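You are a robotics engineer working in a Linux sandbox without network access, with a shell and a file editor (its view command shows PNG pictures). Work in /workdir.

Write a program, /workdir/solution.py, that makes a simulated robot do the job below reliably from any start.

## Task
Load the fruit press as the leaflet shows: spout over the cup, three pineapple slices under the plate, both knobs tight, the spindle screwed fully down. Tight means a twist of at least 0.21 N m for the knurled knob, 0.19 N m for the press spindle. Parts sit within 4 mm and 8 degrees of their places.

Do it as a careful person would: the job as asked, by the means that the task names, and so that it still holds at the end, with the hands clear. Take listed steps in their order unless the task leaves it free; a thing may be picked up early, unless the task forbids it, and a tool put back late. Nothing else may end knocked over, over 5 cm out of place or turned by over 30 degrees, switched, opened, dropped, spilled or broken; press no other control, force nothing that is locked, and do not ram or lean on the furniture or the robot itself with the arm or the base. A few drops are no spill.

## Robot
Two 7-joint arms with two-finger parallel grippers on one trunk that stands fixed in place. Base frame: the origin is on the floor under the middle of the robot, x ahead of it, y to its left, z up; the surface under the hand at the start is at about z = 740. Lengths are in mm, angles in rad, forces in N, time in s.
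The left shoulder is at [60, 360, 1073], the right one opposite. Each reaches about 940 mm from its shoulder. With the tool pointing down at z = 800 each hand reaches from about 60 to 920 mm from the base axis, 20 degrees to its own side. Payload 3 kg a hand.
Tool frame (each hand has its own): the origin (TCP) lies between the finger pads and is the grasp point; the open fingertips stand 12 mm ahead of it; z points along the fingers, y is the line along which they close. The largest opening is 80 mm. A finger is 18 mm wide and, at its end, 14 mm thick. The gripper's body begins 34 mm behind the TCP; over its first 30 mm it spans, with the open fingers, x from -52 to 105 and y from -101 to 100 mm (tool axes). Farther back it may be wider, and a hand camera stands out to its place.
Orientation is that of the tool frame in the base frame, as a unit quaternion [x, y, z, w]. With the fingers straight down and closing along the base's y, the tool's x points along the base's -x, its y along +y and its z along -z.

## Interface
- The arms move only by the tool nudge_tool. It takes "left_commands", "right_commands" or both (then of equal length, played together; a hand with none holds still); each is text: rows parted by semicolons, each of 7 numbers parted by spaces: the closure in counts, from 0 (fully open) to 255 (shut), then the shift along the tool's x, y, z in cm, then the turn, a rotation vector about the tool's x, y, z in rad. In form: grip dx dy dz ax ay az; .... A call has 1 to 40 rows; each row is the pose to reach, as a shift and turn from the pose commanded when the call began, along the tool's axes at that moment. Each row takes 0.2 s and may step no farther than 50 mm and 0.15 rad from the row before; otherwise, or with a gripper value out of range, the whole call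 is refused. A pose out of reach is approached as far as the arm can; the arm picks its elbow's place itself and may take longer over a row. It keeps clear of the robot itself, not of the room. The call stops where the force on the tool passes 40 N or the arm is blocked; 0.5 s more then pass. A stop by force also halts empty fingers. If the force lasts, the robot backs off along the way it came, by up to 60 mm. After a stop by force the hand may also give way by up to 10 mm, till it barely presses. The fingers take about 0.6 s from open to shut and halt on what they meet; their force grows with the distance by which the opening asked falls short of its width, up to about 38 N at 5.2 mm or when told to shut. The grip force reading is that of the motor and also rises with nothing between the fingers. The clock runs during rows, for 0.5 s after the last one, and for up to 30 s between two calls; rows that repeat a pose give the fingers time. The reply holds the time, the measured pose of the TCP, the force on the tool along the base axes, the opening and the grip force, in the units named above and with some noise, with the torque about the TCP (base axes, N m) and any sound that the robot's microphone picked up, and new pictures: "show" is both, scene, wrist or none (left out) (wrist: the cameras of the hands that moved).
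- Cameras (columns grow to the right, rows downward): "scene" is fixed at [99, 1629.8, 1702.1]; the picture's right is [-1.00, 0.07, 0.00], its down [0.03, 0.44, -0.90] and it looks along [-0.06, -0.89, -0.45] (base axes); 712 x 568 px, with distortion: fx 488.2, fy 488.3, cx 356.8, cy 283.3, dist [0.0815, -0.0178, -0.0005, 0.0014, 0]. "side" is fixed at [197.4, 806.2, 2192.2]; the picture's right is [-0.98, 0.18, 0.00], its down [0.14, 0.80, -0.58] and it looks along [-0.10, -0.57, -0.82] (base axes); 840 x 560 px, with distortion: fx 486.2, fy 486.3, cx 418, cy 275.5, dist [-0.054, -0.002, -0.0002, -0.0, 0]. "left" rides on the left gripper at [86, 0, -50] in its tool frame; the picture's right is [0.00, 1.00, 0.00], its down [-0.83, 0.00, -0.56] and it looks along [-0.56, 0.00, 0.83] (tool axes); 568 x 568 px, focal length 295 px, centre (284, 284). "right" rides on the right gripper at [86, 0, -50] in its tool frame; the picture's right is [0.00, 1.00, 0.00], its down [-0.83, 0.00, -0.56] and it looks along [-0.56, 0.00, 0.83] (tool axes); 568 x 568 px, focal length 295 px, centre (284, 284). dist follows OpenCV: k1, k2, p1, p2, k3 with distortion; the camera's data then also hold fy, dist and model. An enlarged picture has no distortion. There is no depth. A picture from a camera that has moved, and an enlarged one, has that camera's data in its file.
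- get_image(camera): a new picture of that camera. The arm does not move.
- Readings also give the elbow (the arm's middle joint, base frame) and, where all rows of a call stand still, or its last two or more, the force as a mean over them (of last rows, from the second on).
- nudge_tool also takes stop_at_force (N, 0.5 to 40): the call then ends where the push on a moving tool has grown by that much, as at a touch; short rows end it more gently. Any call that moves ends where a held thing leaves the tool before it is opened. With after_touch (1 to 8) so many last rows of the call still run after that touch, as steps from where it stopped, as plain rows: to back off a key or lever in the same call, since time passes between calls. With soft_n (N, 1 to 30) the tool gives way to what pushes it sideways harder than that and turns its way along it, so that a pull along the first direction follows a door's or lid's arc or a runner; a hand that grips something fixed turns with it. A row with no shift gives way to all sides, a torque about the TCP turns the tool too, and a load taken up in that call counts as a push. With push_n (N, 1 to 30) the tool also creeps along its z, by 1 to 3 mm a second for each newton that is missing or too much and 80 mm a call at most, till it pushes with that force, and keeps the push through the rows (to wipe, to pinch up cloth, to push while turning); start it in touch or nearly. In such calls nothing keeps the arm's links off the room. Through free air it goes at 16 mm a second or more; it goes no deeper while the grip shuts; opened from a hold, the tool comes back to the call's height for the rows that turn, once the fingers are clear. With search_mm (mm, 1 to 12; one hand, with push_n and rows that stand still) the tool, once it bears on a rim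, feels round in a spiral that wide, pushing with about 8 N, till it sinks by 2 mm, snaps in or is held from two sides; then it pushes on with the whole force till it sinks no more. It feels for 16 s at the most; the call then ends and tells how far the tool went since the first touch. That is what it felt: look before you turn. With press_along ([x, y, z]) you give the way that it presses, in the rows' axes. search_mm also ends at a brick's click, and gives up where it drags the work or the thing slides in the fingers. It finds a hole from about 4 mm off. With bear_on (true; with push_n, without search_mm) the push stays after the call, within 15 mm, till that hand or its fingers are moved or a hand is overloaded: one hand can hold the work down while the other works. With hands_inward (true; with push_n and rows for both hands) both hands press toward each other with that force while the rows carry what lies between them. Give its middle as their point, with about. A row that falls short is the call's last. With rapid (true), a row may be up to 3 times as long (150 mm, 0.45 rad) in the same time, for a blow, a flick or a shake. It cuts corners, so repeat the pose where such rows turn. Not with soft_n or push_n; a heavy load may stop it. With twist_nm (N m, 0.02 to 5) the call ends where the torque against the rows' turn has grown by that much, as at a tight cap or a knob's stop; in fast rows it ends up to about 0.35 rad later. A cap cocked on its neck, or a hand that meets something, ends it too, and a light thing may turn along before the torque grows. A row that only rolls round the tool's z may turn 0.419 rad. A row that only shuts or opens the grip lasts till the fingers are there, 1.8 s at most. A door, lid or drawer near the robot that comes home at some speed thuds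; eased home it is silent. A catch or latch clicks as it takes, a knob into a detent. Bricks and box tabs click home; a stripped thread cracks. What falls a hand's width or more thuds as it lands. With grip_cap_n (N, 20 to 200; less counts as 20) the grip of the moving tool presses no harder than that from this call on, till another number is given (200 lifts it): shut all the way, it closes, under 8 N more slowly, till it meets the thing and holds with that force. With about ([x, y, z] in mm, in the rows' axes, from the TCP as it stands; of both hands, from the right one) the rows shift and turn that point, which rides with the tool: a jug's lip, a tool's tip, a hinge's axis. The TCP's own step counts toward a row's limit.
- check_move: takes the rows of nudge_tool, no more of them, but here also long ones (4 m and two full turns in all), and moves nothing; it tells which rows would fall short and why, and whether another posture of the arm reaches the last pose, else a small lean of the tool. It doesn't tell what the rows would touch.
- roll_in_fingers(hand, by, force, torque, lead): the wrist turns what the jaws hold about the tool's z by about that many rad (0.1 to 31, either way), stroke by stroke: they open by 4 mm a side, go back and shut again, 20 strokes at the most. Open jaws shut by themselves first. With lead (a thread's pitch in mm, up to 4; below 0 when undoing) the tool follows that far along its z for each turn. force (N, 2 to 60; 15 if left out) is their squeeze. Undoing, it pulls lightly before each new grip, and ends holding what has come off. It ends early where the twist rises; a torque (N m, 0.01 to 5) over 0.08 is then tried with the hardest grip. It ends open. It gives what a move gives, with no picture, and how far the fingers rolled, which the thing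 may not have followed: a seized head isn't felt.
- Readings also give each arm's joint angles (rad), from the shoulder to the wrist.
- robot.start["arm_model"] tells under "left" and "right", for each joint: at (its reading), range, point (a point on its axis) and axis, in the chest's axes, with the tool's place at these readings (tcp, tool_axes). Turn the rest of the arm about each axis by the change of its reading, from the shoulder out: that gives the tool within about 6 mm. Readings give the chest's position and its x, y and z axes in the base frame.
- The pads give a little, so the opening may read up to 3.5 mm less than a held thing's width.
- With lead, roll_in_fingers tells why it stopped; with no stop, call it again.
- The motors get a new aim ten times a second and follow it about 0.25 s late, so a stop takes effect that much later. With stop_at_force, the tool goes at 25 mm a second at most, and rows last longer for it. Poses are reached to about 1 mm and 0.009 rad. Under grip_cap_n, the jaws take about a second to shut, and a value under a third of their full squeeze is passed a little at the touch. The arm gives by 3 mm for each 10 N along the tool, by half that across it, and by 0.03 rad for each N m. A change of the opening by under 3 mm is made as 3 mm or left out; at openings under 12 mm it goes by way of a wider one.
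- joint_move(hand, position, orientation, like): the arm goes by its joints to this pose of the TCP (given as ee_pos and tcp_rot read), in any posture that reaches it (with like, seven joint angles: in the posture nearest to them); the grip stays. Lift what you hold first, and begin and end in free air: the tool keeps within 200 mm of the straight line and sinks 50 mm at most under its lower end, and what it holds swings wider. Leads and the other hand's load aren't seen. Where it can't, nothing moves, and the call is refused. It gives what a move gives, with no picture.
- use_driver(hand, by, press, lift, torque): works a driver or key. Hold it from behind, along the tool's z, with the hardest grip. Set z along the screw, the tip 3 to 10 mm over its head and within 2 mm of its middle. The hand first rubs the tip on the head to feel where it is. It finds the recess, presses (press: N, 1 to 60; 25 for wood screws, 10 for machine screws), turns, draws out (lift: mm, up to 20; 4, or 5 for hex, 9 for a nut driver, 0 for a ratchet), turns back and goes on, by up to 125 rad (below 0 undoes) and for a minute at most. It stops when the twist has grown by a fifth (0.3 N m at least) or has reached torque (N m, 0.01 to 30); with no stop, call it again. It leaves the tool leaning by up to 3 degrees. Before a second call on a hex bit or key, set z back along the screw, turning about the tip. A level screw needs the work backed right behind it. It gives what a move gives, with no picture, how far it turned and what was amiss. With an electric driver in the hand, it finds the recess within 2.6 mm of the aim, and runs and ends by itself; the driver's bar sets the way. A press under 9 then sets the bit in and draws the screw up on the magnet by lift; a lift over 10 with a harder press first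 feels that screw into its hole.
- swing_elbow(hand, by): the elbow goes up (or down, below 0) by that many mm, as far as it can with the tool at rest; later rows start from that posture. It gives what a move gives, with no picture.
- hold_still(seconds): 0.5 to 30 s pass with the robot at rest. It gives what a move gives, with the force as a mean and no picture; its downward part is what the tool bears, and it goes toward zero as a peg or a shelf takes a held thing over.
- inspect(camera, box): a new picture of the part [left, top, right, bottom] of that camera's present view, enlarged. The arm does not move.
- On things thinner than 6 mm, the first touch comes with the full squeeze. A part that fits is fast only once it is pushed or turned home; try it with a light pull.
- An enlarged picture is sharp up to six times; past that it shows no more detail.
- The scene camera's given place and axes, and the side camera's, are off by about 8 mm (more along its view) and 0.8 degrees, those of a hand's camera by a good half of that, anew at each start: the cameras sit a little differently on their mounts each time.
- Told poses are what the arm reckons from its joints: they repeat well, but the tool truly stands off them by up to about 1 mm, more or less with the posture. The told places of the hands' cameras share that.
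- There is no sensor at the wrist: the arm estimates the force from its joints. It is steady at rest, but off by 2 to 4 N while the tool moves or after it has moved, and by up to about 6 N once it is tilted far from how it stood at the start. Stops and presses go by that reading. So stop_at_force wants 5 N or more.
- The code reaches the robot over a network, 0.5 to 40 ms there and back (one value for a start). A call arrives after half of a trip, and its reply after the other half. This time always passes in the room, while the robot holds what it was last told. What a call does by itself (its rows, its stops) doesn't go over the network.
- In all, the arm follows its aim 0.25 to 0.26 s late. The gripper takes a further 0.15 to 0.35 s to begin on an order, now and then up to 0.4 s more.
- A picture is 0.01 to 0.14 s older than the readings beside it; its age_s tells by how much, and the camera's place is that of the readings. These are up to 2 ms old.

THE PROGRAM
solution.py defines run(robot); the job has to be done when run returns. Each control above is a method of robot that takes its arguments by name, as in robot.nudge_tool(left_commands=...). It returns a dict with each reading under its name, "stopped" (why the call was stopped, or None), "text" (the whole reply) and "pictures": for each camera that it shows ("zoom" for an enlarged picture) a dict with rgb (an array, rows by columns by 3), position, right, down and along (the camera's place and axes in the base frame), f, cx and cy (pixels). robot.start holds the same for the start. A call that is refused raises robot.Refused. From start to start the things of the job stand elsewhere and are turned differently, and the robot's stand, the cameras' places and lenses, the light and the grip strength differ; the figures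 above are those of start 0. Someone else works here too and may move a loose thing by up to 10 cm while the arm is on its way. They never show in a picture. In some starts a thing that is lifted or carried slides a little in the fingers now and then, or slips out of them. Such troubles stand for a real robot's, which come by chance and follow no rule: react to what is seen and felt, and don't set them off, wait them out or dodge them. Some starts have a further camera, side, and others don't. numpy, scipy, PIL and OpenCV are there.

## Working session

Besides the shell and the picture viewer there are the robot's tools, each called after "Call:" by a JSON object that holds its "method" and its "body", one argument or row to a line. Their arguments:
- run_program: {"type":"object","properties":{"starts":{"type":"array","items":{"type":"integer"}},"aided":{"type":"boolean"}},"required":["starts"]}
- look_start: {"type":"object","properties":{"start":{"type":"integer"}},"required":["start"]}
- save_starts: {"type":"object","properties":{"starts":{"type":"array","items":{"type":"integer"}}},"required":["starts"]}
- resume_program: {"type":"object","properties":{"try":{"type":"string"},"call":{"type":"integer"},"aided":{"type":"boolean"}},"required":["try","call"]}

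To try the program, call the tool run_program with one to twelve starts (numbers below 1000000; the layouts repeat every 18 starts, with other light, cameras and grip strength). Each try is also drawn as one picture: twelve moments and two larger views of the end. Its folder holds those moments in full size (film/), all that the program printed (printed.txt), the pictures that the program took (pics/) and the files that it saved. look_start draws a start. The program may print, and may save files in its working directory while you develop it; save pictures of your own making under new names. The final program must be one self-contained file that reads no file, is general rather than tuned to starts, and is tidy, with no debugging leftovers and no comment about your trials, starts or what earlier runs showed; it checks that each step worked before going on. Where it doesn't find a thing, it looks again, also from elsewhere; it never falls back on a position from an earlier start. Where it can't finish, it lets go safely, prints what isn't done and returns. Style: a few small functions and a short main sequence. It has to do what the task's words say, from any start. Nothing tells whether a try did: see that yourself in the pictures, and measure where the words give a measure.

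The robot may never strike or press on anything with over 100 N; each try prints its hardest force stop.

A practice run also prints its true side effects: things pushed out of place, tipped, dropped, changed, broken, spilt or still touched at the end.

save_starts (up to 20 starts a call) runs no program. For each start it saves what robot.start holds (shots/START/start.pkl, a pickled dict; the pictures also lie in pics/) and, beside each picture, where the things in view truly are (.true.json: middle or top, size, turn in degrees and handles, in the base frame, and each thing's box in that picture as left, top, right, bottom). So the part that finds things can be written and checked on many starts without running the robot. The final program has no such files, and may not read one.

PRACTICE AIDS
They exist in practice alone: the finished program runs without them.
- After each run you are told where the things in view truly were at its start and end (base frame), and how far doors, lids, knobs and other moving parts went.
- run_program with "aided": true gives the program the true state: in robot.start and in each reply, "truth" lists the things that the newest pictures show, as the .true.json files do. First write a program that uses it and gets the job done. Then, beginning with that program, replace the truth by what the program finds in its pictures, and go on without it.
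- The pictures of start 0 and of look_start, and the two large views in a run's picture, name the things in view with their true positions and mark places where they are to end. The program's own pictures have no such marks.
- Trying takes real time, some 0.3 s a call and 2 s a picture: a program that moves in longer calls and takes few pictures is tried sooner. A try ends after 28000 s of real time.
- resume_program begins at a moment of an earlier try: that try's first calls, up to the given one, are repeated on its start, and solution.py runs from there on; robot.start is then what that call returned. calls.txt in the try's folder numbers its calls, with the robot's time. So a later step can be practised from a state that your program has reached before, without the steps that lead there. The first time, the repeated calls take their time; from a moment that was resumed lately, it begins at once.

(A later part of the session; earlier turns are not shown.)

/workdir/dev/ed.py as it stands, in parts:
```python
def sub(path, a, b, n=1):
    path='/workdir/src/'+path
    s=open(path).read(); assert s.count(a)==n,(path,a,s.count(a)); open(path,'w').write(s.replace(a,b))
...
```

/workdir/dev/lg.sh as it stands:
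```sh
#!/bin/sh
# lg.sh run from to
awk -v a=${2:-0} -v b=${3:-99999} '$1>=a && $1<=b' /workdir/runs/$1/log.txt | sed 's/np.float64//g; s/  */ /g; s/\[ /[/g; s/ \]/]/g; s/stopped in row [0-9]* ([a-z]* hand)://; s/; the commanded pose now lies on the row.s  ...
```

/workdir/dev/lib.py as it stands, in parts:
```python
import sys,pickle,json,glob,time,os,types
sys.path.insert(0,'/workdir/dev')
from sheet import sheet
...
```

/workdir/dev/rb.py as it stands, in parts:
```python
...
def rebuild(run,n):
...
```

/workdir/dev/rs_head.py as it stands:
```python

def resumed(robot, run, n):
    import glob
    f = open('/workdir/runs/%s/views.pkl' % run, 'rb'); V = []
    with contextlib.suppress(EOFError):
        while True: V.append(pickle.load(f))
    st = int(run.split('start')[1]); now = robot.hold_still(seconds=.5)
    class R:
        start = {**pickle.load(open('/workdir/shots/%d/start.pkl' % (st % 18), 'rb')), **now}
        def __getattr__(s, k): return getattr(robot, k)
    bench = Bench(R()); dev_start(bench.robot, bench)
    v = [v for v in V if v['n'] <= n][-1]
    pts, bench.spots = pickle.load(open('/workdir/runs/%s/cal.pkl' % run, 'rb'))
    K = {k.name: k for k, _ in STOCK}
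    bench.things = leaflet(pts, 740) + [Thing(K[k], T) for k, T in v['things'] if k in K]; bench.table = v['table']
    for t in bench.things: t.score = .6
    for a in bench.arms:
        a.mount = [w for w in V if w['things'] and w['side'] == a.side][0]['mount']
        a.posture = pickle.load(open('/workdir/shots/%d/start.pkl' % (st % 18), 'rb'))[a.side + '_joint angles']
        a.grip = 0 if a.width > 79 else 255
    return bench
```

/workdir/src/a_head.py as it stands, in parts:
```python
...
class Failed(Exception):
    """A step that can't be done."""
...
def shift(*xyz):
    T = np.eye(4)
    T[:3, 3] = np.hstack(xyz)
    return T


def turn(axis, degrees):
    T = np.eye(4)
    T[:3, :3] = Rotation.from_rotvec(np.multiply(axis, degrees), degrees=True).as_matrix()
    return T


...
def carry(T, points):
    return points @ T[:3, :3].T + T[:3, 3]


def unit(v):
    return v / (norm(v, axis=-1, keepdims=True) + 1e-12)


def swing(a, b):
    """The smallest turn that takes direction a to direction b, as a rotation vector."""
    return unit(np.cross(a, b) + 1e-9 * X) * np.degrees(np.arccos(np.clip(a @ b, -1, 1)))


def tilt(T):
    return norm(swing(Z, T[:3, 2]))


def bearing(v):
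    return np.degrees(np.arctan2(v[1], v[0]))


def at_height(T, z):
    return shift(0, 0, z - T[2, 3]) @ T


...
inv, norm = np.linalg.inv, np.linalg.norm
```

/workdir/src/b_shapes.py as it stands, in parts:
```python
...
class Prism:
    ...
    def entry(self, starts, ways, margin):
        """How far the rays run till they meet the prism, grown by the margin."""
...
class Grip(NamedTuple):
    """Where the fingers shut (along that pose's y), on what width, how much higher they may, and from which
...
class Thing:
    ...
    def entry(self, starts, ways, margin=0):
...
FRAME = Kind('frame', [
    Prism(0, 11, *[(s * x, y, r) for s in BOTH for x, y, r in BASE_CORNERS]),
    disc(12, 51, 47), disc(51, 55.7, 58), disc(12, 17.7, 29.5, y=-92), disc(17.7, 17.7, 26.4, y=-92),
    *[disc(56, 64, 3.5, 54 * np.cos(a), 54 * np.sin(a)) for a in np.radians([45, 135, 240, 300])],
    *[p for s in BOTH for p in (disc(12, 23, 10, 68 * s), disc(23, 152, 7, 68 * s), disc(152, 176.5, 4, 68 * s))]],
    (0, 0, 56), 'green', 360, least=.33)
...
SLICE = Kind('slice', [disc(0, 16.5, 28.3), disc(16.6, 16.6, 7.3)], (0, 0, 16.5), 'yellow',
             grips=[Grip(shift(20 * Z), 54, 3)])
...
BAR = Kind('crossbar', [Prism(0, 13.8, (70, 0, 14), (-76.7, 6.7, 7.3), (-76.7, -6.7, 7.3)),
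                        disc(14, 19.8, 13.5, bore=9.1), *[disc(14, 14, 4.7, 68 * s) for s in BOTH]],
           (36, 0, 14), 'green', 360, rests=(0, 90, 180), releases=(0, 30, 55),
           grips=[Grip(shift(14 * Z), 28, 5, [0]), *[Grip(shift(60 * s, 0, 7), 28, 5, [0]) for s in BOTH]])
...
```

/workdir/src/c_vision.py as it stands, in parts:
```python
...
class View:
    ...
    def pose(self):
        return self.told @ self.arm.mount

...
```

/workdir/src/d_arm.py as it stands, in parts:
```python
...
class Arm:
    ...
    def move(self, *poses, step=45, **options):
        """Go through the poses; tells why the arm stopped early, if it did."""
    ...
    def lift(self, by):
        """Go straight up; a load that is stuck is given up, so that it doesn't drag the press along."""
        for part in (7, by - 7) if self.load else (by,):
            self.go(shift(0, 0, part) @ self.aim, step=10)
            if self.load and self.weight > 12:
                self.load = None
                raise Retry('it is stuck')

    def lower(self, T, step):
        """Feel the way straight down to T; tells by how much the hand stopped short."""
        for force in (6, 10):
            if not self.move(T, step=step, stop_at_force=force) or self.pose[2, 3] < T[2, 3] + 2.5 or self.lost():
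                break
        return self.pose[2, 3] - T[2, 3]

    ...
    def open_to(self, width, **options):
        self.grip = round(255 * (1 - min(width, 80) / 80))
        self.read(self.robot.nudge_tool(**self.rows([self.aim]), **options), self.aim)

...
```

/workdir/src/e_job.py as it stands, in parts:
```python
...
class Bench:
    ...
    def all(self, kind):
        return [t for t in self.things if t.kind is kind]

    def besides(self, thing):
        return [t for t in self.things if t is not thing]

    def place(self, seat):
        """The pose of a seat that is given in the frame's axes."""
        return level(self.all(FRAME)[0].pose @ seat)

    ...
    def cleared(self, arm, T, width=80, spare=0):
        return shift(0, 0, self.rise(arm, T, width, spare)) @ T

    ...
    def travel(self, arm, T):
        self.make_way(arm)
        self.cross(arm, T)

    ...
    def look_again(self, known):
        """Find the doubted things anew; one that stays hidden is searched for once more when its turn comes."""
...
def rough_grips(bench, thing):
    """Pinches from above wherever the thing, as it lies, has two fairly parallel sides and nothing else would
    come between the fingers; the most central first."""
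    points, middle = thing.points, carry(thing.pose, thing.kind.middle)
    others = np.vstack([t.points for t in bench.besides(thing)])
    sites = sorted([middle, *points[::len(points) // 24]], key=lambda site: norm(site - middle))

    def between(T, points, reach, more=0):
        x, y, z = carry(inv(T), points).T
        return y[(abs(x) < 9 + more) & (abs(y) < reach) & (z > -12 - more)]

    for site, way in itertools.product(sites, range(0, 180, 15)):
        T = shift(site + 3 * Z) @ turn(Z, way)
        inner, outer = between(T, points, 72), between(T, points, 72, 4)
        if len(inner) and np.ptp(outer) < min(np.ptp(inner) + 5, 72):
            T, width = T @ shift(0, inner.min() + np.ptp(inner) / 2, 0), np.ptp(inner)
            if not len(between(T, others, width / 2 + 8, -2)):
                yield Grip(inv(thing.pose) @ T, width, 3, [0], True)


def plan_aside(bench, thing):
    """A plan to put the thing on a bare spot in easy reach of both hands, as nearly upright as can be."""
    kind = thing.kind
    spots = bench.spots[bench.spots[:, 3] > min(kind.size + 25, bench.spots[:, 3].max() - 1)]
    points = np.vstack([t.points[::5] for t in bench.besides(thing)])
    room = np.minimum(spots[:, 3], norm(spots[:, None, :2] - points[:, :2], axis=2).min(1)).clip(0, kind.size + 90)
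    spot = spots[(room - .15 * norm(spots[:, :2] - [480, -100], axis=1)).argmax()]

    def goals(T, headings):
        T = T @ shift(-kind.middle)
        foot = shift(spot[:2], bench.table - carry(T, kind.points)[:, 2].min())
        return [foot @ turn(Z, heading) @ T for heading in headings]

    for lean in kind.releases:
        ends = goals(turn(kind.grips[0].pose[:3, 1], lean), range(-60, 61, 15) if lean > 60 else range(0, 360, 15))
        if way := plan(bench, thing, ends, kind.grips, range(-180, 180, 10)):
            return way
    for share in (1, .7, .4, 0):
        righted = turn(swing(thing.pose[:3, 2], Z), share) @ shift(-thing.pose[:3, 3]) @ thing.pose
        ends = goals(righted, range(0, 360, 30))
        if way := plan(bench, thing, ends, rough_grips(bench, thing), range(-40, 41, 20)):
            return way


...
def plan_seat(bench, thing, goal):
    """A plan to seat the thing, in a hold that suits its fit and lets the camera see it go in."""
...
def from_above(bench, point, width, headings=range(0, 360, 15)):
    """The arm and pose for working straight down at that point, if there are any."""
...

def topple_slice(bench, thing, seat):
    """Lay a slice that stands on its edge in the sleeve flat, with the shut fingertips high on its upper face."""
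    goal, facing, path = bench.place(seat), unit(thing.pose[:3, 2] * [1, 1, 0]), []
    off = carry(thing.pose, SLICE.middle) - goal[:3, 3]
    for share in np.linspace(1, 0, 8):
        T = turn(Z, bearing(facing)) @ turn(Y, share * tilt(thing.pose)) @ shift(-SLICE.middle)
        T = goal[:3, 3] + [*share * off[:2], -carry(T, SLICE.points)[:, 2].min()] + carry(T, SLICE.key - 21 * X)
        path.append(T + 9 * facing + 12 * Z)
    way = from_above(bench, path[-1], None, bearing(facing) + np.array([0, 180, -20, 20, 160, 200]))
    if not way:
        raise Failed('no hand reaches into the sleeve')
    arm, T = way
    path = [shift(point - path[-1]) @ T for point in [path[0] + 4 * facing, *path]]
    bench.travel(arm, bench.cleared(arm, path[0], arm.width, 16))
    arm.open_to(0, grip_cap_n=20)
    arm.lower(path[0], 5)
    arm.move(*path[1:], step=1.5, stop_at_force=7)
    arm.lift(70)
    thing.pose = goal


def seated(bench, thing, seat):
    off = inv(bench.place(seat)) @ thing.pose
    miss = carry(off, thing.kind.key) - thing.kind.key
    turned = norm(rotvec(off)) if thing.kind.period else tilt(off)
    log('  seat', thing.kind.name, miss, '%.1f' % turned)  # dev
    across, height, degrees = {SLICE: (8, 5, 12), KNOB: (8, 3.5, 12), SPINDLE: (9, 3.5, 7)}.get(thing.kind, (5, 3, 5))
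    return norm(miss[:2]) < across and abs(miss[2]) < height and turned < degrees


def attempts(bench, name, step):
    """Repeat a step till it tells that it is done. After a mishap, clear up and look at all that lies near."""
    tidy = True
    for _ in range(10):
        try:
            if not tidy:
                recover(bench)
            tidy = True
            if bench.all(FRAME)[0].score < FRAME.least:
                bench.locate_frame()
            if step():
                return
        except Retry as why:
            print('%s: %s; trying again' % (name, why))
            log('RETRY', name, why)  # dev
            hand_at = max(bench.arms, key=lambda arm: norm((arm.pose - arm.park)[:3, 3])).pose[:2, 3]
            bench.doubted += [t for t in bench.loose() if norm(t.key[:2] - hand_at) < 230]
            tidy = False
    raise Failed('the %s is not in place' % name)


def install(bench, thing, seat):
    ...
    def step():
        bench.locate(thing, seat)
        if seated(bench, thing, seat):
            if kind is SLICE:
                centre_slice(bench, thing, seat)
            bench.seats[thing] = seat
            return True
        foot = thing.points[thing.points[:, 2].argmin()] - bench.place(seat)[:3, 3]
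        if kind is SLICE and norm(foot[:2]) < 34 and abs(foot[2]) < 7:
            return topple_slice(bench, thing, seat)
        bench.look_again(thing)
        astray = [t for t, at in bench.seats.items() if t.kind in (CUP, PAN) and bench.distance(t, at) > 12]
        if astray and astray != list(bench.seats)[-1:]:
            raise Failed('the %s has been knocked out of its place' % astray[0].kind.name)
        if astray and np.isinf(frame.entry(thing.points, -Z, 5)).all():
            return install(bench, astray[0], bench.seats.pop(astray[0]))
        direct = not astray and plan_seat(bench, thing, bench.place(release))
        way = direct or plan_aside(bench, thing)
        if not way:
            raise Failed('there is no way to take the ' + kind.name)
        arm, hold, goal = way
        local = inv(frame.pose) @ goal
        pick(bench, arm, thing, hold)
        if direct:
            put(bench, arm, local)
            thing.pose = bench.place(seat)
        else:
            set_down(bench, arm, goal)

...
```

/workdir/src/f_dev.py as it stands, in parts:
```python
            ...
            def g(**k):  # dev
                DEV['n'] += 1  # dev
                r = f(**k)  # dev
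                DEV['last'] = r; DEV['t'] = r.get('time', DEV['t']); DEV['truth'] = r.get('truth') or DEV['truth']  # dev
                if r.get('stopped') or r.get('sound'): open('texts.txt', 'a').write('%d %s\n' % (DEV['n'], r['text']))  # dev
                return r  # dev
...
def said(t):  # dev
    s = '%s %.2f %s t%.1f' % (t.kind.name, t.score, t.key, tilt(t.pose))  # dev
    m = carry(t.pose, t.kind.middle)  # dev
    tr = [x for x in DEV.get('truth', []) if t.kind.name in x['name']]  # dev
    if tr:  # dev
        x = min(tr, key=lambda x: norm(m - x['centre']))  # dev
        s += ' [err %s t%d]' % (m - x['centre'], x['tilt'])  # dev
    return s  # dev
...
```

```bash
cd /workdir; n=$(grep "INSTALL cross" runs/029_start110/log.txt | head -1 | awk '{print $1}'); W=165 dev/lg.sh 029_start110 $n 2000 | grep -v "track \(frame\|knob\|spindle\|cup\|pan\|plate\)\|unw\| seat " | uniq -c | cut -c6- | head -90
```

```text
 1  339 547 INSTALL crossbar
 1  347 565 track crossbar 0.85 [656.4 -401.6 773.8] t0.5 [err [-0.4 0.1 -0.4] t0] moved [-0.4 0.2 0.] scores [0.85]
 1  350 570 plan right cost 0.4 room 5 w 28 pick [651.7 -365.9 773.8 0. 0. 0. 97.6] put [672.5 -114.4 906.1 0. 0. 0. 87.6] 2
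 1  354 577 sight crossbar 0.81 [656.6 -401.5 774.] t0.0 [err [-0.1 0.2 -0.1] t0] moved [0.2 0.1 0.2]
 1  358 585 grip 27.9
 1  362 589 stop right  the held thing left the tool; the commanded pose is now the measured one [651.3 -366.1 947.] of [640.5 -113. 947.] w 0.0
 1  362 589 RETRY crossbar  the held thing left the tool; the commanded pose is now the measured one
 1  377 613 track crossbar 0.08 [657.3 -399.6 946.] t1.3 [err [-14.5 -3.9 172.1] t0] moved [1.2 2.1 -0.8] scores [0.08]
 1  377 613 guess crossbar 0.84 [664. -324.6 772.6] t0.7 [err [-0.1 -0.4 -1.8] t0]
 1  385 635 track crossbar 0.83 [663.9 -324.8 773.8] t0.3 [err [-0.2 -0.7 -0.3] t0] moved [-0.1 -0.2 1.1] scores [0.83]
 1  394 653 guess spindle 0.44 [780.8 -387.4 768.1] t80.3 [err [1.4 0.4 0.4] t80]
 1  400 665 guess spindle 0.39 [779.6 -387.4 767.8] t85.5 [err [-0.1 -0.8 3.1] t80]
 1  406 688 guess spindle 0.40 [776.6 -384.1 789.1] t64.7 [err [-0.1 4.1 12.6] t80]
 1  412 700 guess spindle 0.25 [719.6 -181.6 891.5] t75.0 [err [-23.7 241.1 120.7] t80]
 1  412 700 guess spindle 0.39 [776.1 -384.5 790.4] t64.3 [err [-0.5 3.7 13.7] t80]
 1  463 792 guess spindle 0.47 [781. -388.5 767.1] t80.5 [err [1.5 3.4 -0.4] t80]
 1  463 792 guess spindle 0.16 [556.5 240.6 771.6] t79.6 [err [-157.5 640.3 3.4] t80]
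 1  463 792 guess spindle 0.35 [780.9 -388.4 767.5] t73.2 [err [65.5 -9.5 -4.4] t80]
 1  493 860 no plan
 1  538 860 no plan
 1  540 860 plan right cost 4.7 room 8 w 28 pick [671.7 -420.4 766.8 -10. -0.8 0. 94.7] put [390. -93.4 818. -40. 0. 0. 90.] 10
 1  544 879 sight crossbar 0.77 [663.9 -324.4 774.] t0.0 [err [-0.2 -0.3 -0.1] t0] moved [0. 0.3 0.2]
 1  548 887 grip 27.9
 1  553 893 hold same 0.52 best 0.54 moved [-0.8 -0. 0.1 -0.2 -0.2 0.] bias [-0.7 0.3 -0.] w 27.9 crossbar 0.83 [388.8 -7. 847.2] t30.0 [err [-0.1 -0.2 -0.3] t30]
 1  563 909 track crossbar 0.51 [392.1 -75.3 801.6] t148.5 [err [1.6 7.5 36.4] t0] moved [2.2 -68.4 24.9] scores [0.51]
 1  563 909 guess crossbar 0.85 [390.1 -14.3 754.6] t0.8 [err [0.1 -0.4 0.5] t0]
 1  570 927 track crossbar 0.86 [390. -14.2 754.1] t0.6 [err [0. -0.2 0.] t0] moved [-0.1 0.2 -0.4] scores [0.86]
 1  570 927 no plan
 1  572 927 plan right cost 0.0 room 8 w 28 pick [390. -50.2 754.1 0. -0. 0. 90.] put [390. -40. 754. 0. 0. 0. 90.] 2
 1  576 932 sight crossbar 0.79 [389.9 -13.9 753.7] t0.0 [err [-0. 0.1 -0.4] t0] moved [-0. 0.3 -0.4]
 1  580 941 grip 27.9
 1  585 945 hold same 0.72 best 0.72 moved [-0. -0. -0. 0. -0. 0.] bias [-0. -0.4 0.1] w 27.9 crossbar 0.86 [389.4 -4.4 825.2] t0.1 [err [0.5 0.6 -0.9] t0]
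 1  586 952 stop right  FORCE [390.5 -39.4 756.1] of [390. -40. 753.9] w 27.9
 1  595 962 track crossbar 0.86 [390.4 -3.9 754.3] t1.3 [err [0.5 0.1 0.2] t0] moved [0. -0.5 -1.8] scores [0.86]
 1  595 962 no plan
 1  598 968 plan right cost 0.0 room 8 w 28 pick [390.4 -39.9 754.3 0. 0. 0. 89.9] put [390. -40. 754. 0. 0. 0. 90.] 2
 1  602 974 sight crossbar 0.01 [390.4 -4. 754.6] t0.0 [err [73.4 1. 0.5] t0] moved [-0.1 -0.1 0.3]
 1  602 974 RETRY crossbar it is not where it was
 1  609 987 track crossbar 0.01 [390.7 -3.9 754.7] t0.3 [err [73.6 1.1 0.4] t0] moved [0.2 0. 0.4] scores [0.01]
 1  609 987 guess crossbar 0.87 [318. -5.5 754.5] t0.4 [err [-0. -0.5 0.2] t0]
 1  617 1012 track crossbar 0.84 [317.6 -5.3 753.4] t0.1 [err [-0.3 -0.3 -0.7] t0] moved [-0.3 0.3 -1.1] scores [0.84]
 1  617 1012 no plan
 1  619 1012 plan right cost 0.0 room 8 w 28 pick [316.7 -41.2 753.6 0. 0. 0. 88.6] put [390. -40. 754.2 0. 0. 0. 90.] 2
 1  623 1017 sight crossbar 0.78 [317.6 -4.9 753.8] t0.0 [err [-0.3 0.1 -0.3] t0] moved [-0.1 0.4 0.4]
 1  627 1026 grip 27.9
 1  632 1030 hold same 0.73 best 0.73 moved [-0. -0. 0. 0.1 0. 0.] bias [-0. 0. 0.2] w 27.9 crossbar 0.84 [389.9 -4. 824.8] t0.2 [err [0. 0. -0.3] t0]
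 1  643 1054 track crossbar 0.86 [390.1 -3.9 754.2] t0.4 [err [0.2 -0.9 0.2] t0] moved [0.4 -0.5 0.3] scores [0.86]
 1  643 1054 no plan
 1  645 1054 plan right cost 0.0 room 8 w 28 pick [390.2 -39.9 754.2 0. -0. 0. 90.1] put [390. -40. 754. 0. 0. 0. 90.] 2
 1  649 1059 sight crossbar 0.79 [390. -3.5 754.2] t0.0 [err [0.1 -0.5 0.1] t0] moved [-0.1 0.4 -0.]
 1  653 1067 grip 27.9
 1  658 1071 hold same 0.72 best 0.72 moved [0. -0. 0.1 0. 0.1 0.] bias [-0.3 0.2 0.] w 27.9 crossbar 0.86 [389.9 -4. 824.8] t0.1 [err [-0.2 -0. 0.8] t0]
 1  669 1095 track crossbar 0.86 [390.5 -3.9 754.2] t1.2 [err [0.4 0.1 0.1] t0] moved [0.1 -0. 0.] scores [0.86]
 1  669 1095 no plan
 1  671 1095 plan right cost 0.0 room 8 w 28 pick [390.3 -39.9 754.2 0. -0. 0. 89.6] put [390. -40. 754. 0. 0. 0. 90.] 2
 1  675 1100 sight crossbar 0.79 [390.4 -3.5 754.] t0.0 [err [0.3 0.5 -0.1] t0] moved [-0.1 0.4 -0.2]
 1  679 1108 grip 27.9
 1  684 1112 hold same 0.72 best 0.72 moved [-0. -0. -0. 0.1 -0. 0.] bias [0. 0.2 0.3] w 27.9 crossbar 0.86 [390.6 -4. 825.2] t0.1 [err [0.5 0. 0.1] t0]
 1  685 1119 stop right  the force on the tool passed its limit at 40 N (the readings are from after the stop); the commanded pose is now the measured one [389.6 -40. 7
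 1  695 1136 track crossbar 0.85 [390.2 -4.7 754.5] t0.4 [err [0.1 -0.7 0.4] t0] moved [0.5 -0.7 -0.] scores [0.85]
 1  695 1136 no plan
 1  697 1136 plan right cost 0.0 room 8 w 28 pick [390. -40.7 754.5 0. -0. 0. 89.7] put [390. -40. 754. 0. 0. 0. 90.] 2
 1  701 1141 sight crossbar 0.79 [390.3 -4.3 754.2] t0.0 [err [0. -0.3 0.2] t0] moved [0. 0.3 -0.2]
 1  705 1149 grip 27.9
 1  710 1153 hold same 0.73 best 0.73 moved [-0. 0. -0. -0.1 -0.1 0.] bias [-0.3 0.2 0.2] w 27.9 crossbar 0.85 [389.6 -3.9 825.5] t0.2 [err [-0.4 0.1 0.4] t0]
 1  711 1160 stop right  FORCE [390.2 -40.1 754.5] of [390. -39.9 754.1] w 27.9
 1  720 1170 track crossbar 0.86 [390.2 -4.3 754.] t1.3 [err [0.3 -0.3 -0.1] t0] moved [-0. -0. -0.4] scores [0.86]
 1  720 1170 no plan
 1  723 1176 plan right cost 0.0 room 8 w 28 pick [390.2 -40.3 754. 0. 0. 0. 90.] put [390. -40. 754. 0. -0. 0. 90.] 2
 1  727 1182 sight crossbar 0.79 [390.1 -3.8 753.8] t0.0 [err [0.2 0.1 -0.3] t0] moved [-0.1 0.4 -0.2]
 1  731 1190 grip 27.9
 1  736 1194 hold same 0.72 best 0.72 moved [-0. -0. 0. 0.1 -0. 0.] bias [0. -0. 0.1] w 27.9 crossbar 0.86 [390.7 -4.1 824.8] t0.3 [err [0.6 -0.2 -0.2] t0]
 1  747 1218 track crossbar 0.86 [390.5 -4.7 754.1] t1.3 [err [0.3 -0.7 -0.] t0] moved [0.1 -0.8 -0.3] scores [0.86]
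 1  747 1218 no plan
 1  750 1224 plan right cost 0.0 room 8 w 28 pick [390.2 -40.7 754.1 0. -0. 0. 89.5] put [390. -40. 754. 0. 0. 0. 90.] 2
 1  754 1231 sight crossbar 0.79 [390.5 -4.3 754.] t0.0 [err [0.3 -0.3 -0.] t0] moved [-0. 0.5 -0.]
 1  758 1238 grip 27.9
 1  763 1242 hold same 0.72 best 0.72 moved [-0. -0. -0. 0.1 -0. 0.] bias [-0.1 0.1 0.2] w 27.9 crossbar 0.86 [389.4 -3.5 825.4] t0.2 [err [0.2 0.5 0.3] t0]
 1  766 1252 FAILED the crossbar is not in place
 1  769 1260 END
```

```bash
cd /workdir && n=$(grep "INSTALL cross" runs/029_start112/log.txt | head -1 | awk '{print $1}'); W=150 dev/lg.sh 029_start112 $n 2000 | sed '/INSTALL knob/,$d' | grep "plan\|grip\|RETRY\|track crossbar\|hold" | uniq -c | cut -c6- | head -70
```

```text
 1  354 558 track crossbar 0.87 [598.6 -349.5 774.] t0.5 [err [0.2 0.4 -0.4] t0] moved [0.1 0.5 0.5] scores [0.87]
 1  357 562 plan right cost 0.3 room 8 w 28 pick [596.2 -313.6 776.5 0. -0. 0. 93.9] put [627.9 -50.4 908.5 0. 0. 0. 88.7] 2
 1  365 576 grip 28.1
 1  369 581 RETRY crossbar  the held thing left the tool; the commanded pose is now the measured one
 1  385 606 track crossbar 0.11 [598.4 -334.1 946.] t0.6 [err [69.9 22.9 178.2] t90] moved [-0. 0.1 -0.4] scores [0.11]
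 1  391 620 track crossbar 0.71 [508.9 -287.3 763.] t90.4 [err [-5.4 -0.6 -1.1] t90] moved [-15.4 70.9 -0.5] scores [0.71]
 5  421 683 no plan
 1  425 683 no plan
 1  498 695 plan right cost 4.3 room 8 w 42.2651026691816 pick [522.3 -328.1 774.6 17.3 -10. 0. 60.] put [379.8 -130.2 773.7 -3.7 26.3 0. 85.3] 2
 1  506 715 grip 19.8
 1  510 721 RETRY crossbar  the held thing left the tool; the commanded pose is now the measured one
 1  523 737 track crossbar 0.04 [417.8 -183.7 889.3] t123.2 [err [30.7 28.3 138.1] t90] moved [53.4 -55.2 -3.9] scores [0.04]
 1  529 750 track crossbar 0.83 [360. -148. 753.8] t89.2 [err [-0.2 1.8 -0.3] t90] moved [-0.2 1.2 -0.4] scores [0.83]
 5  541 764 no plan
 1  546 770 no plan
 1  660 770 plan left cost 3.8 room 8 w 58.24984843600953 pick [362.2 -198.4 765.5 10. -17.3 0. -150.] put [386.1 -131.2 771.7 -9.3 19.5 0. -93.4] 2
 1  668 801 grip 20.9
 1  673 809 hold same 0.04 best 0.07 moved [2.9 5.1 13.6 -0.1 0.8 0.1] bias [-0.5 0.1 -1.] w 19.8 crossbar 0.83 [338.1 -113.3 890.3] t53.6 [err [-12.2 15
 1  685 842 track crossbar -0.06 [397.6 -152.2 756.4] t143.1 [err [-12.2 9.7 5.] t90] moved [59.3 -39.2 -7.9] scores [-0.06]
 1  691 854 track crossbar 0.83 [378.5 -102.5 754.] t89.2 [err [-0.8 1.3 -0.2] t90] moved [-0.1 1.8 0.1] scores [0.83]
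 5  691 854 no plan
 1  696 862 no plan
 1  810 862 plan left cost 3.9 room 8 w 58.196943512459825 pick [380.6 -152.8 765.7 10. -17.3 0. -150.] put [386.1 -131.2 771.8 -9.2 19.6 0. -93.5] 2
 1  818 894 grip 19.8
 1  823 901 hold same 0.02 best 0.09 moved [0.2 0. 1.2 0. 1. -0.] bias [-0.5 0.3 -0.] w 19.8 crossbar 0.83 [338.5 -112.2 890.9] t53.4 [err [-12.7 13.5 -1
 1  834 929 track crossbar -0.05 [398.2 -151.8 756.9] t144.7 [err [-3.5 9.9 7.7] t90] moved [60.1 -39.4 -6.8] scores [-0.05]
 1  840 941 track crossbar 0.83 [371.7 -101.5 755.] t89.3 [err [0.4 2.3 0.9] t90] moved [0.4 1.8 2.1] scores [0.83]
 5  840 941 no plan
 1  845 949 no plan
 1  971 949 plan left cost 3.9 room 8 w 58.17401005929469 pick [373.8 -151.8 766.8 10. -17.3 0. -150.] put [386.1 -131.2 771.8 -9.3 19.6 0. -93.5] 2
 1  979 981 grip 21.2
 1  984 988 hold same 0.03 best 0.08 moved [3.5 5.2 14. 0. 0.2 -0.] bias [-0.8 -0.2 -0.8] w 19.8 crossbar 0.83 [338. -113.1 890.4] t53.5 [err [-12.3 15.5
 1  996 1021 track crossbar -0.04 [397.6 -151.2 759.4] t144.7 [err [-6.5 12.5 8.4] t90] moved [59. -38.7 -5.4] scores [-0.04]
 1 1002 1033 track crossbar 0.83 [373.8 -103. 754.7] t89.1 [err [-0.8 1.7 0.5] t90] moved [-0.3 1.5 2.] scores [0.83]
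 5 1002 1033 no plan
 1 1017 1041 no plan
 1 1129 1041 plan left cost 5.2 room 8 w 30.07716015886217 pick [375.1 -141.5 766.4 0. -0. 0. -120.] put [377.2 -129. 775.3 -15.5 32.1 0. -90.] 2
 1 1137 1073 grip 20.2
 1 1141 1077 RETRY crossbar  the held thing left the tool; the commanded pose is now the measured one
 1 1151 1094 track crossbar 0.04 [373.6 -179.6 886.4] t179.4 [err [-35.7 12.3 140.9] t0] moved [-0.5 -75. -3.4] scores [0.04]
 1 1159 1114 track crossbar 0.91 [395.9 -187.8 754.8] t0.2 [err [0.3 0.3 0.8] t0] moved [0.2 0.1 -1.1] scores [0.91]
 1 1177 1150 plan right cost 0.0 room 8 w 28 pick [412.3 -155.7 754.8 0. -0. 0. 63.] put [628.3 -50.3 906.1 0. 0. 0. 88.7] 2
 1 1185 1164 grip 28.1
 1 1192 1172 hold same 0.68 best 0.68 moved [0. 0. 0. -0. -0. -0.] bias [-0.1 -0.2 0.] w 28.1 crossbar 0.91 [660.4 -88. 945.9] t0.2 [err [0.2 -0. -0.2] t
 1 1206 1200 track crossbar 0.89 [627.5 -86.7 907.1] t0.0 [err [-0.5 -0.7 0.9] t0] moved [0.1 0.2 -0.] scores [0.8, 0.89]
```

```bash
cd /workdir && python3 - <<'E'
import sys; sys.path.insert(0,'/workdir/dev')
from ed import *
sub('e_job.py','''    """A plan to put the thing on a bare spot in easy reach of both hands, as nearly upright as can be."""
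    kind = thing.kind
''','''    """A plan to put the thing on a bare spot in easy reach of both hands, as nearly upright as can be,
    and turned toward the way in which it goes on the frame."""
    kind, (frame,) = thing.kind, bench.all(FRAME)
''')
sub('e_job.py','''        ends = goals(turn(kind.grips[0].pose[:3, 1], lean), range(-60, 61, 15) if lean > 60 else range(0, 360, 15))
''','''        headings = range(-60, 61, 15) if lean > 60 and not kind.period else range(0, 360, 15)
        if kind.period and not lean:
            headings = bearing(frame.pose[:3, 0]) + np.arange(-75, 76, 15)
        ends = goals(turn(kind.grips[0].pose[:3, 1], lean), headings)
''')
between('e_job.py','def topple_slice(','def seated(','''def topple(bench, thing, foot, radius):
    """Lay a thing that stands on its edge flat on that place, with the shut fingertips that high on its top face."""
    kind, facing, path = thing.kind, unit(thing.pose[:3, 2] * [1, 1, 0]), []
    spot = kind.points[:, 2].max() * Z + radius * unit(thing.pose[2, :3] * [1, 1, 0])
    start, off = shift(-thing.pose[:3, 3]) @ thing.pose, (carry(thing.pose, kind.middle) - foot)[:2]
    for share in np.linspace(0, 1, 8):
        T = turn(swing(start[:3, 2], Z), share) @ start @ shift(-kind.middle)
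        T = shift(foot + [*(1 - share) * off, -carry(T, kind.points)[:, 2].min()]) @ T
        path.append(carry(T, spot) + 9 * facing + 12 * Z)
    way = from_above(bench, path[-1], None, bearing(facing) + np.array([0, 180, -20, 20, 160, 200]))
    if not way:
        raise Failed('no hand reaches down on the ' + kind.name)
    arm, end = way
    path = [shift(point - path[-1]) @ end for point in [path[0] + 4 * facing, *path]]
    bench.travel(arm, bench.cleared(arm, path[0], arm.width, 16))
    arm.open_to(0, grip_cap_n=20)
    arm.lower(path[0], 5)
    arm.move(*path[1:], step=1.5, stop_at_force=7)
    arm.lift(70)
    thing.pose = T


def lay_flat(bench, thing, seat):
    """Topple a slice that is on edge in the sleeve, or the crossbar on its side on the bare table; tells if it did."""
    points, goal = thing.points, bench.place(seat)[:3, 3]
    foot = points[points[:, 2].argmin()] - goal
    if thing.kind is SLICE and norm(foot[:2]) < 34 and abs(foot[2]) < 7:
        topple(bench, thing, goal, 21)
    elif thing.kind is BAR and abs(thing.pose[2, 1]) > .9 and np.isinf(entry(bench.besides(thing), points, -Z, 35)).all():
        topple(bench, thing, at_height(thing.pose, bench.table)[:3, 3] - 14 * thing.pose[:3, 2] * [1, 1, 0], 10)
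    else:
        return False
    return True


''')
sub('e_job.py','''        foot = thing.points[thing.points[:, 2].argmin()] - bench.place(seat)[:3, 3]
        if kind is SLICE and norm(foot[:2]) < 34 and abs(foot[2]) < 7:
            return topple_slice(bench, thing, seat)
        bench.look_again(thing)
''','''        bench.look_again(thing)
        if lay_flat(bench, thing, seat):
            return False
''')
sub('e_job.py','''    for site, way in itertools.product(sites, range(0, 180, 15)):
        T = shift(site + 3 * Z) @ turn(Z, way)
        inner, outer = between(T, points, 72), between(T, points, 72, 4)
        if len(inner) and np.ptp(outer) < min(np.ptp(inner) + 5, 72):
            T, width = T @ shift(0, inner.min() + np.ptp(inner) / 2, 0), np.ptp(inner)
            if not len(between(T, others, width / 2 + 8, -2)):
                yield Grip(inv(thing.pose) @ T, width, 3, [0], True)
''','''    for site in sites:
        poses = [shift(site + 3 * Z) @ turn(Z, way) for way in range(0, 180, 15)]
        spans = [between(T, points, 72) for T in poses]
        widths = np.array([np.ptp(span) if len(span) else np.inf for span in spans])
        steady = widths < np.minimum(np.roll(widths, 1), np.roll(widths, -1)) + 1.5
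        for T, span, width in itertools.compress(zip(poses, spans, widths), steady):
            T = T @ shift(0, span.min() + width / 2, 0)
            parallel = np.ptp(between(T, points, 72, 4)) < min(width + 5, 72)
            if parallel and not len(between(T, others, width / 2 + 8, -2)):
                yield Grip(inv(thing.pose) @ T, width, 3, [0], True)
''')
sub('e_job.py',"    for _ in range(10):\n        try:","    for _ in range(14):\n        try:")
sub('b_shapes.py',"rests=(0, 90, 180), releases=(0, 30, 55),","rests=(0, 90, 180), releases=(0, 30, 55, 70),")
E
./build.sh; cd dev; cat mc.py; cat > t28.py <<'E'
from rb import *
for run,n in [('029_start110',570),('029_start110',463),('029_start112',391),('029_start112',691),('026_start104',402)]:
    b,V=rebuild(run,n+12 if n<500 else n+8); t,=b.all(BAR); print(run,said(t),t.pose[:3,3],'y up %.2f'%t.pose[2,1],'head',round(bearing(t.pose[:3,0])),'frame',round(bearing(b.all(FRAME)[0].pose[:3,0])),'room',np.isinf(entry(b.besides(t),t.points,-Z,35)).all())
    print([round(g.width) for g in rough_grips(b,t)])
    plan_seat(b,t,b.place(shift(0,0,152))); w=plan_aside(b,t)
    if w: print('  goal tilt',round(tilt(w[2])),'head',round(bearing(w[2][:3,0])))
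E
OMP_NUM_THREADS=1 python3 t28.py
```

```text
1552 solution.py
"""mc.py KIND RUN..: drop the kind at random places and rests; can the planner get it seated?"""
from rb import *
import rb,lib
lib.__dict__['log']=lambda *a:None
rng=np.random.default_rng(1)
SEAT={'cup':shift(0,-92,12),'pan':shift(0,0,56),'sleeve':shift(0,0,60),'slice':shift(0,0,122),'plate':shift(0,0,115),'crossbar':shift(0,0,152),'knob':shift(68,0,173),'spindle':shift(0,0,151.5)}
REST={'cup':[0,87,180],'pan':[0,180],'sleeve':[0,90],'slice':[0],'plate':[0,138,180],'crossbar':[0,180],'knob':[0,53,90,180],'spindle':[72,180]}
FALL={'cup':{15:0},'sleeve':{15:0},'pan':{30:0,55:0},'crossbar':{30:0,55:0},'plate':{30:0,55:0,120:138},'knob':{20:0,73:53,110:90},'spindle':{65:72,79:72}}
def lay(b,t,xy,lean,h):
    T=turn(Z,h)@turn(Y,lean)@shift(-t.kind.middle); t.pose=shift(xy,b.table-carry(T,t.kind.points)[:,2].min())@T
    MEMO.clear(); gap=min(entry(b.besides(t),t.points+1000*Z,-Z,2).min(),t.entry(np.vstack([o.points for o in b.besides(t)])-1000*Z,Z,2).min())
    up=max(0,1000-gap); t.pose=shift(0,0,max(up-2,0))@t.pose; return up<14.5
_r=Bench.rise; MEMO={}
def rise(b,arm,T,width=80,spare=0):
    k=(arm.side,b.room,width,spare,arm.load is None,*np.round(T.ravel(),2))
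    if k not in MEMO: MEMO[k]=_r(b,arm,T,width,spare)
    return MEMO[k]
Bench.rise=rise
name=sys.argv[1]; kind=KINDS[name]; res={}
for run in sys.argv[2:]:
    n=[int(l.split()[0]) for l in open(f'/workdir/runs/{run}/log.txt') if 'INSTALL '+name in l][0]
    b,V=rebuild(run,n+3); fr,=b.all(FRAME); t=min(b.all(kind),key=lambda t:norm(t.key-fr.key)); home=t.key[:2]; goal=b.place(SEAT[name])
    for lean in REST[name]:
        for where in 'path','press':
            while True:
                a=rng.uniform(0,6.3); xy=home+(fr.key[:2]-home)*rng.uniform(0,.7)+rng.normal(0,30,2) if where=='path' else fr.key[:2]+rng.uniform(60,170)*np.array([np.cos(a),np.sin(a)])
                if lay(b,t,xy,lean,rng.uniform(0,360)): break
            t.settle(); seq=[lean]; ok=False; t0=time.time()
            for _ in range(4):
                if plan_seat(b,t,goal): ok=True; break
                w=plan_aside(b,t)
                if not w: break
                r=round(tilt(w[2])); seq.append((r,'rough') if t.grip.give!=4 else r); r=FALL.get(name,{}).get(r,r)
                lay(b,t,carry(w[2],kind.middle)[:2],r,bearing(w[2][:3,2]) if r%180 else bearing(w[2][:3,0])); t.settle()
            res.setdefault((lean,where),[]).append(ok)
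            if not ok or 'rough' in str(seq): print(ok,name,run[9:],where,(xy-fr.key[:2]).round(),seq,'%.0fs'%(time.time()-t0),flush=True)
print(name,{k:'%d/%d'%(sum(v),len(v)) for k,v in res.items()})
029_start110 crossbar 0.00 [390.  -14.2 754.1] t0.0 [390.  -50.2 740.1] y up -0.00 head 90 frame -92 room True
[28, 28, 28, 28, 28, 28, 28, 28, 28, 28, 28, 28, 28, 28, 28, 28, 28, 28, 28, 28, 28, 25, 25, 25, 29, 28, 28, 28, 25, 25, 25, 29, 28, 28, 28]
   0    0   no plan
   0    0   plan left cost 1.3 room 8 w 28 pick [390.  -50.2 754.1   0.   -0.    0.  -90. ] put [ 390.   -40.   754.     0.     0.     0.  -197.3] 2
  goal tilt 0 head -17
029_start110 crossbar 0.00 [ 663.9 -324.8  773.8] t0.0 [ 666.8 -360.6  759.8] y up 0.00 head 95 frame -92 room False
[29, 29, 29, 29, 29, 31, 29, 31, 29, 31, 29, 31, 29, 29, 31, 29, 29, 29, 29, 29, 30, 29, 31, 29, 23, 23, 28, 28, 28, 27, 23, 23, 28, 28, 28, 27]
   0    0   no plan
   0    0   no plan
   0    0   plan right cost 4.7 room 8 w 28 pick [ 671.7 -420.4  766.8  -10.    -0.8    0.    94.7] put [390.  -93.4 818.  -40.    0.    0.   90. ] 10
  goal tilt 30 head 90
029_start112 crossbar 0.00 [ 508.9 -287.3  763. ] t90.4 [ 530.3 -319.4  762.9] y up -1.00 head 102 frame -91 room False
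[20, 20, 21, 21, 20, 20, 21, 20, 20, 20, 21, 21, 15, 15, 14, 14, 14, 14, 15, 15, 14, 15, 15, 16, 14, 15, 15, 14, 15, 14, 14, 15]
   0    0   no plan
   0    0   no plan
   0    0   no plan
   0    0   no plan
   0    0   no plan
   0    0   no plan
   0    0   no plan
   0    0   plan right cost 5.7 room 8 w 20.52541264395336 pick [ 519.9 -318.7  774.6    0.    -0.     0.   105. ] put [ 377.4 -129.2  776.8   10.9   34.5    0.    75. ] 2
  goal tilt 54 head 72
029_start112 crossbar 0.00 [ 378.6 -104.3  753.8] t89.8 [ 390.3 -141.1  753.7] y up -1.00 head 86 frame -91 room True
[21, 21, 21, 21, 20, 21, 21, 21, 21, 21, 21, 21, 15, 15, 15, 15, 15, 15, 15, 15, 15, 15, 15, 16, 14, 15, 15, 14, 15, 14, 14, 15]
   0    0   no plan
   0    0   no plan
   0    0   no plan
   0    0   no plan
   0    0   no plan
   0    0   no plan
   0    0   no plan
   0    0   plan right cost 5.3 room 8 w 20.871114050418896 pick [ 380.6 -137.3  765.5    0.    -0.     0.    90. ] put [ 377.1 -127.3  776.5    2.3   35.9    0.    90. ] 2
  goal tilt 54 head 86
026_start104 crossbar 0.00 [ 695.6 -389.6  754.1] t175.1 [ 690.3 -355.4  771.1] y up 0.00 head -81 frame -97 room False
[30, 30, 30, 30, 30, 30, 30, 31, 30, 31, 30, 31, 30, 27, 25, 27, 27, 28, 28, 29, 25, 25, 25, 27, 28, 28, 29]
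   0    0   no plan
   0    0   no plan
   0    0   no plan
   0    0   no plan
   0    0   no plan
   0    0   no plan
   0    0   no plan
   0    0   plan right cost 16.8 room 8 w 29.683025532283636 pick [ 685.4 -324.7  763.     0.     0.     0.   105. ] put [ 409.2 -141.3  850.4   68.9   12.7    0.   105. ] 5
  goal tilt 105 head -85
```

```bash
cd /workdir && ls && ls dev && wc -l src/* && cat build.sh && cat dev/rs.sh
```

```text
build.sh
dev
pics
runs
shots
solution.py
src
start0
summ.py
X0.pkl
base.py
calib0.py
calib1.py
d3.py
ed.py
lg.sh
lib.py
m1.py
m2.py
m3.py
m4.py
mc.py
mc1.txt
mc2.txt
mc3.txt
meas.py
mv.py
o1.txt
o2.txt
p1.py
p2.py
pics
q1.py
rb.py
rs.sh
rs_head.py
runs
rv.py
sh.py
sheet.py
shots
sol_017.py
sol_020.py
sol_021.py
sol_022.py
sol_023.py
sol_024.py
sol_025.py
sol_026.py
sol_029.py
src_024
st1.py
survey1.py
t1.py
t10.py
t11.py
t12.py
t13.py
t14.py
t15.py
t2.py
t20.py
t21.py
t22.py
t23.py
t24.py
t25.py
t26.py
t27.py
t28.py
t3.py
t4.py
t5.py
t6.py
t7.py
t8.py
t9.py
tune.py
x1.py
x2.py
   78 src/a_head.py
  175 src/b_shapes.py
  366 src/c_vision.py
  155 src/d_arm.py
  726 src/e_job.py
   52 src/f_dev.py
 1552 total
#!/bin/sh
# build.sh [final]
cd /workdir
if [ "$1" = final ]; then cat src/[a-e]_*.py | grep -v '# dev$' > solution.py; else cat src/[a-f]_*.py > solution.py; fi
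python3 -c "import solution" && wc -l solution.py
#!/bin/sh
# rs.sh FILE : solution.py = dev build + resume harness + FILE (defines run)
cd /workdir; cat src/[a-f]_*.py dev/rs_head.py dev/$1 > solution.py; python3 -c "import solution" && echo built
```

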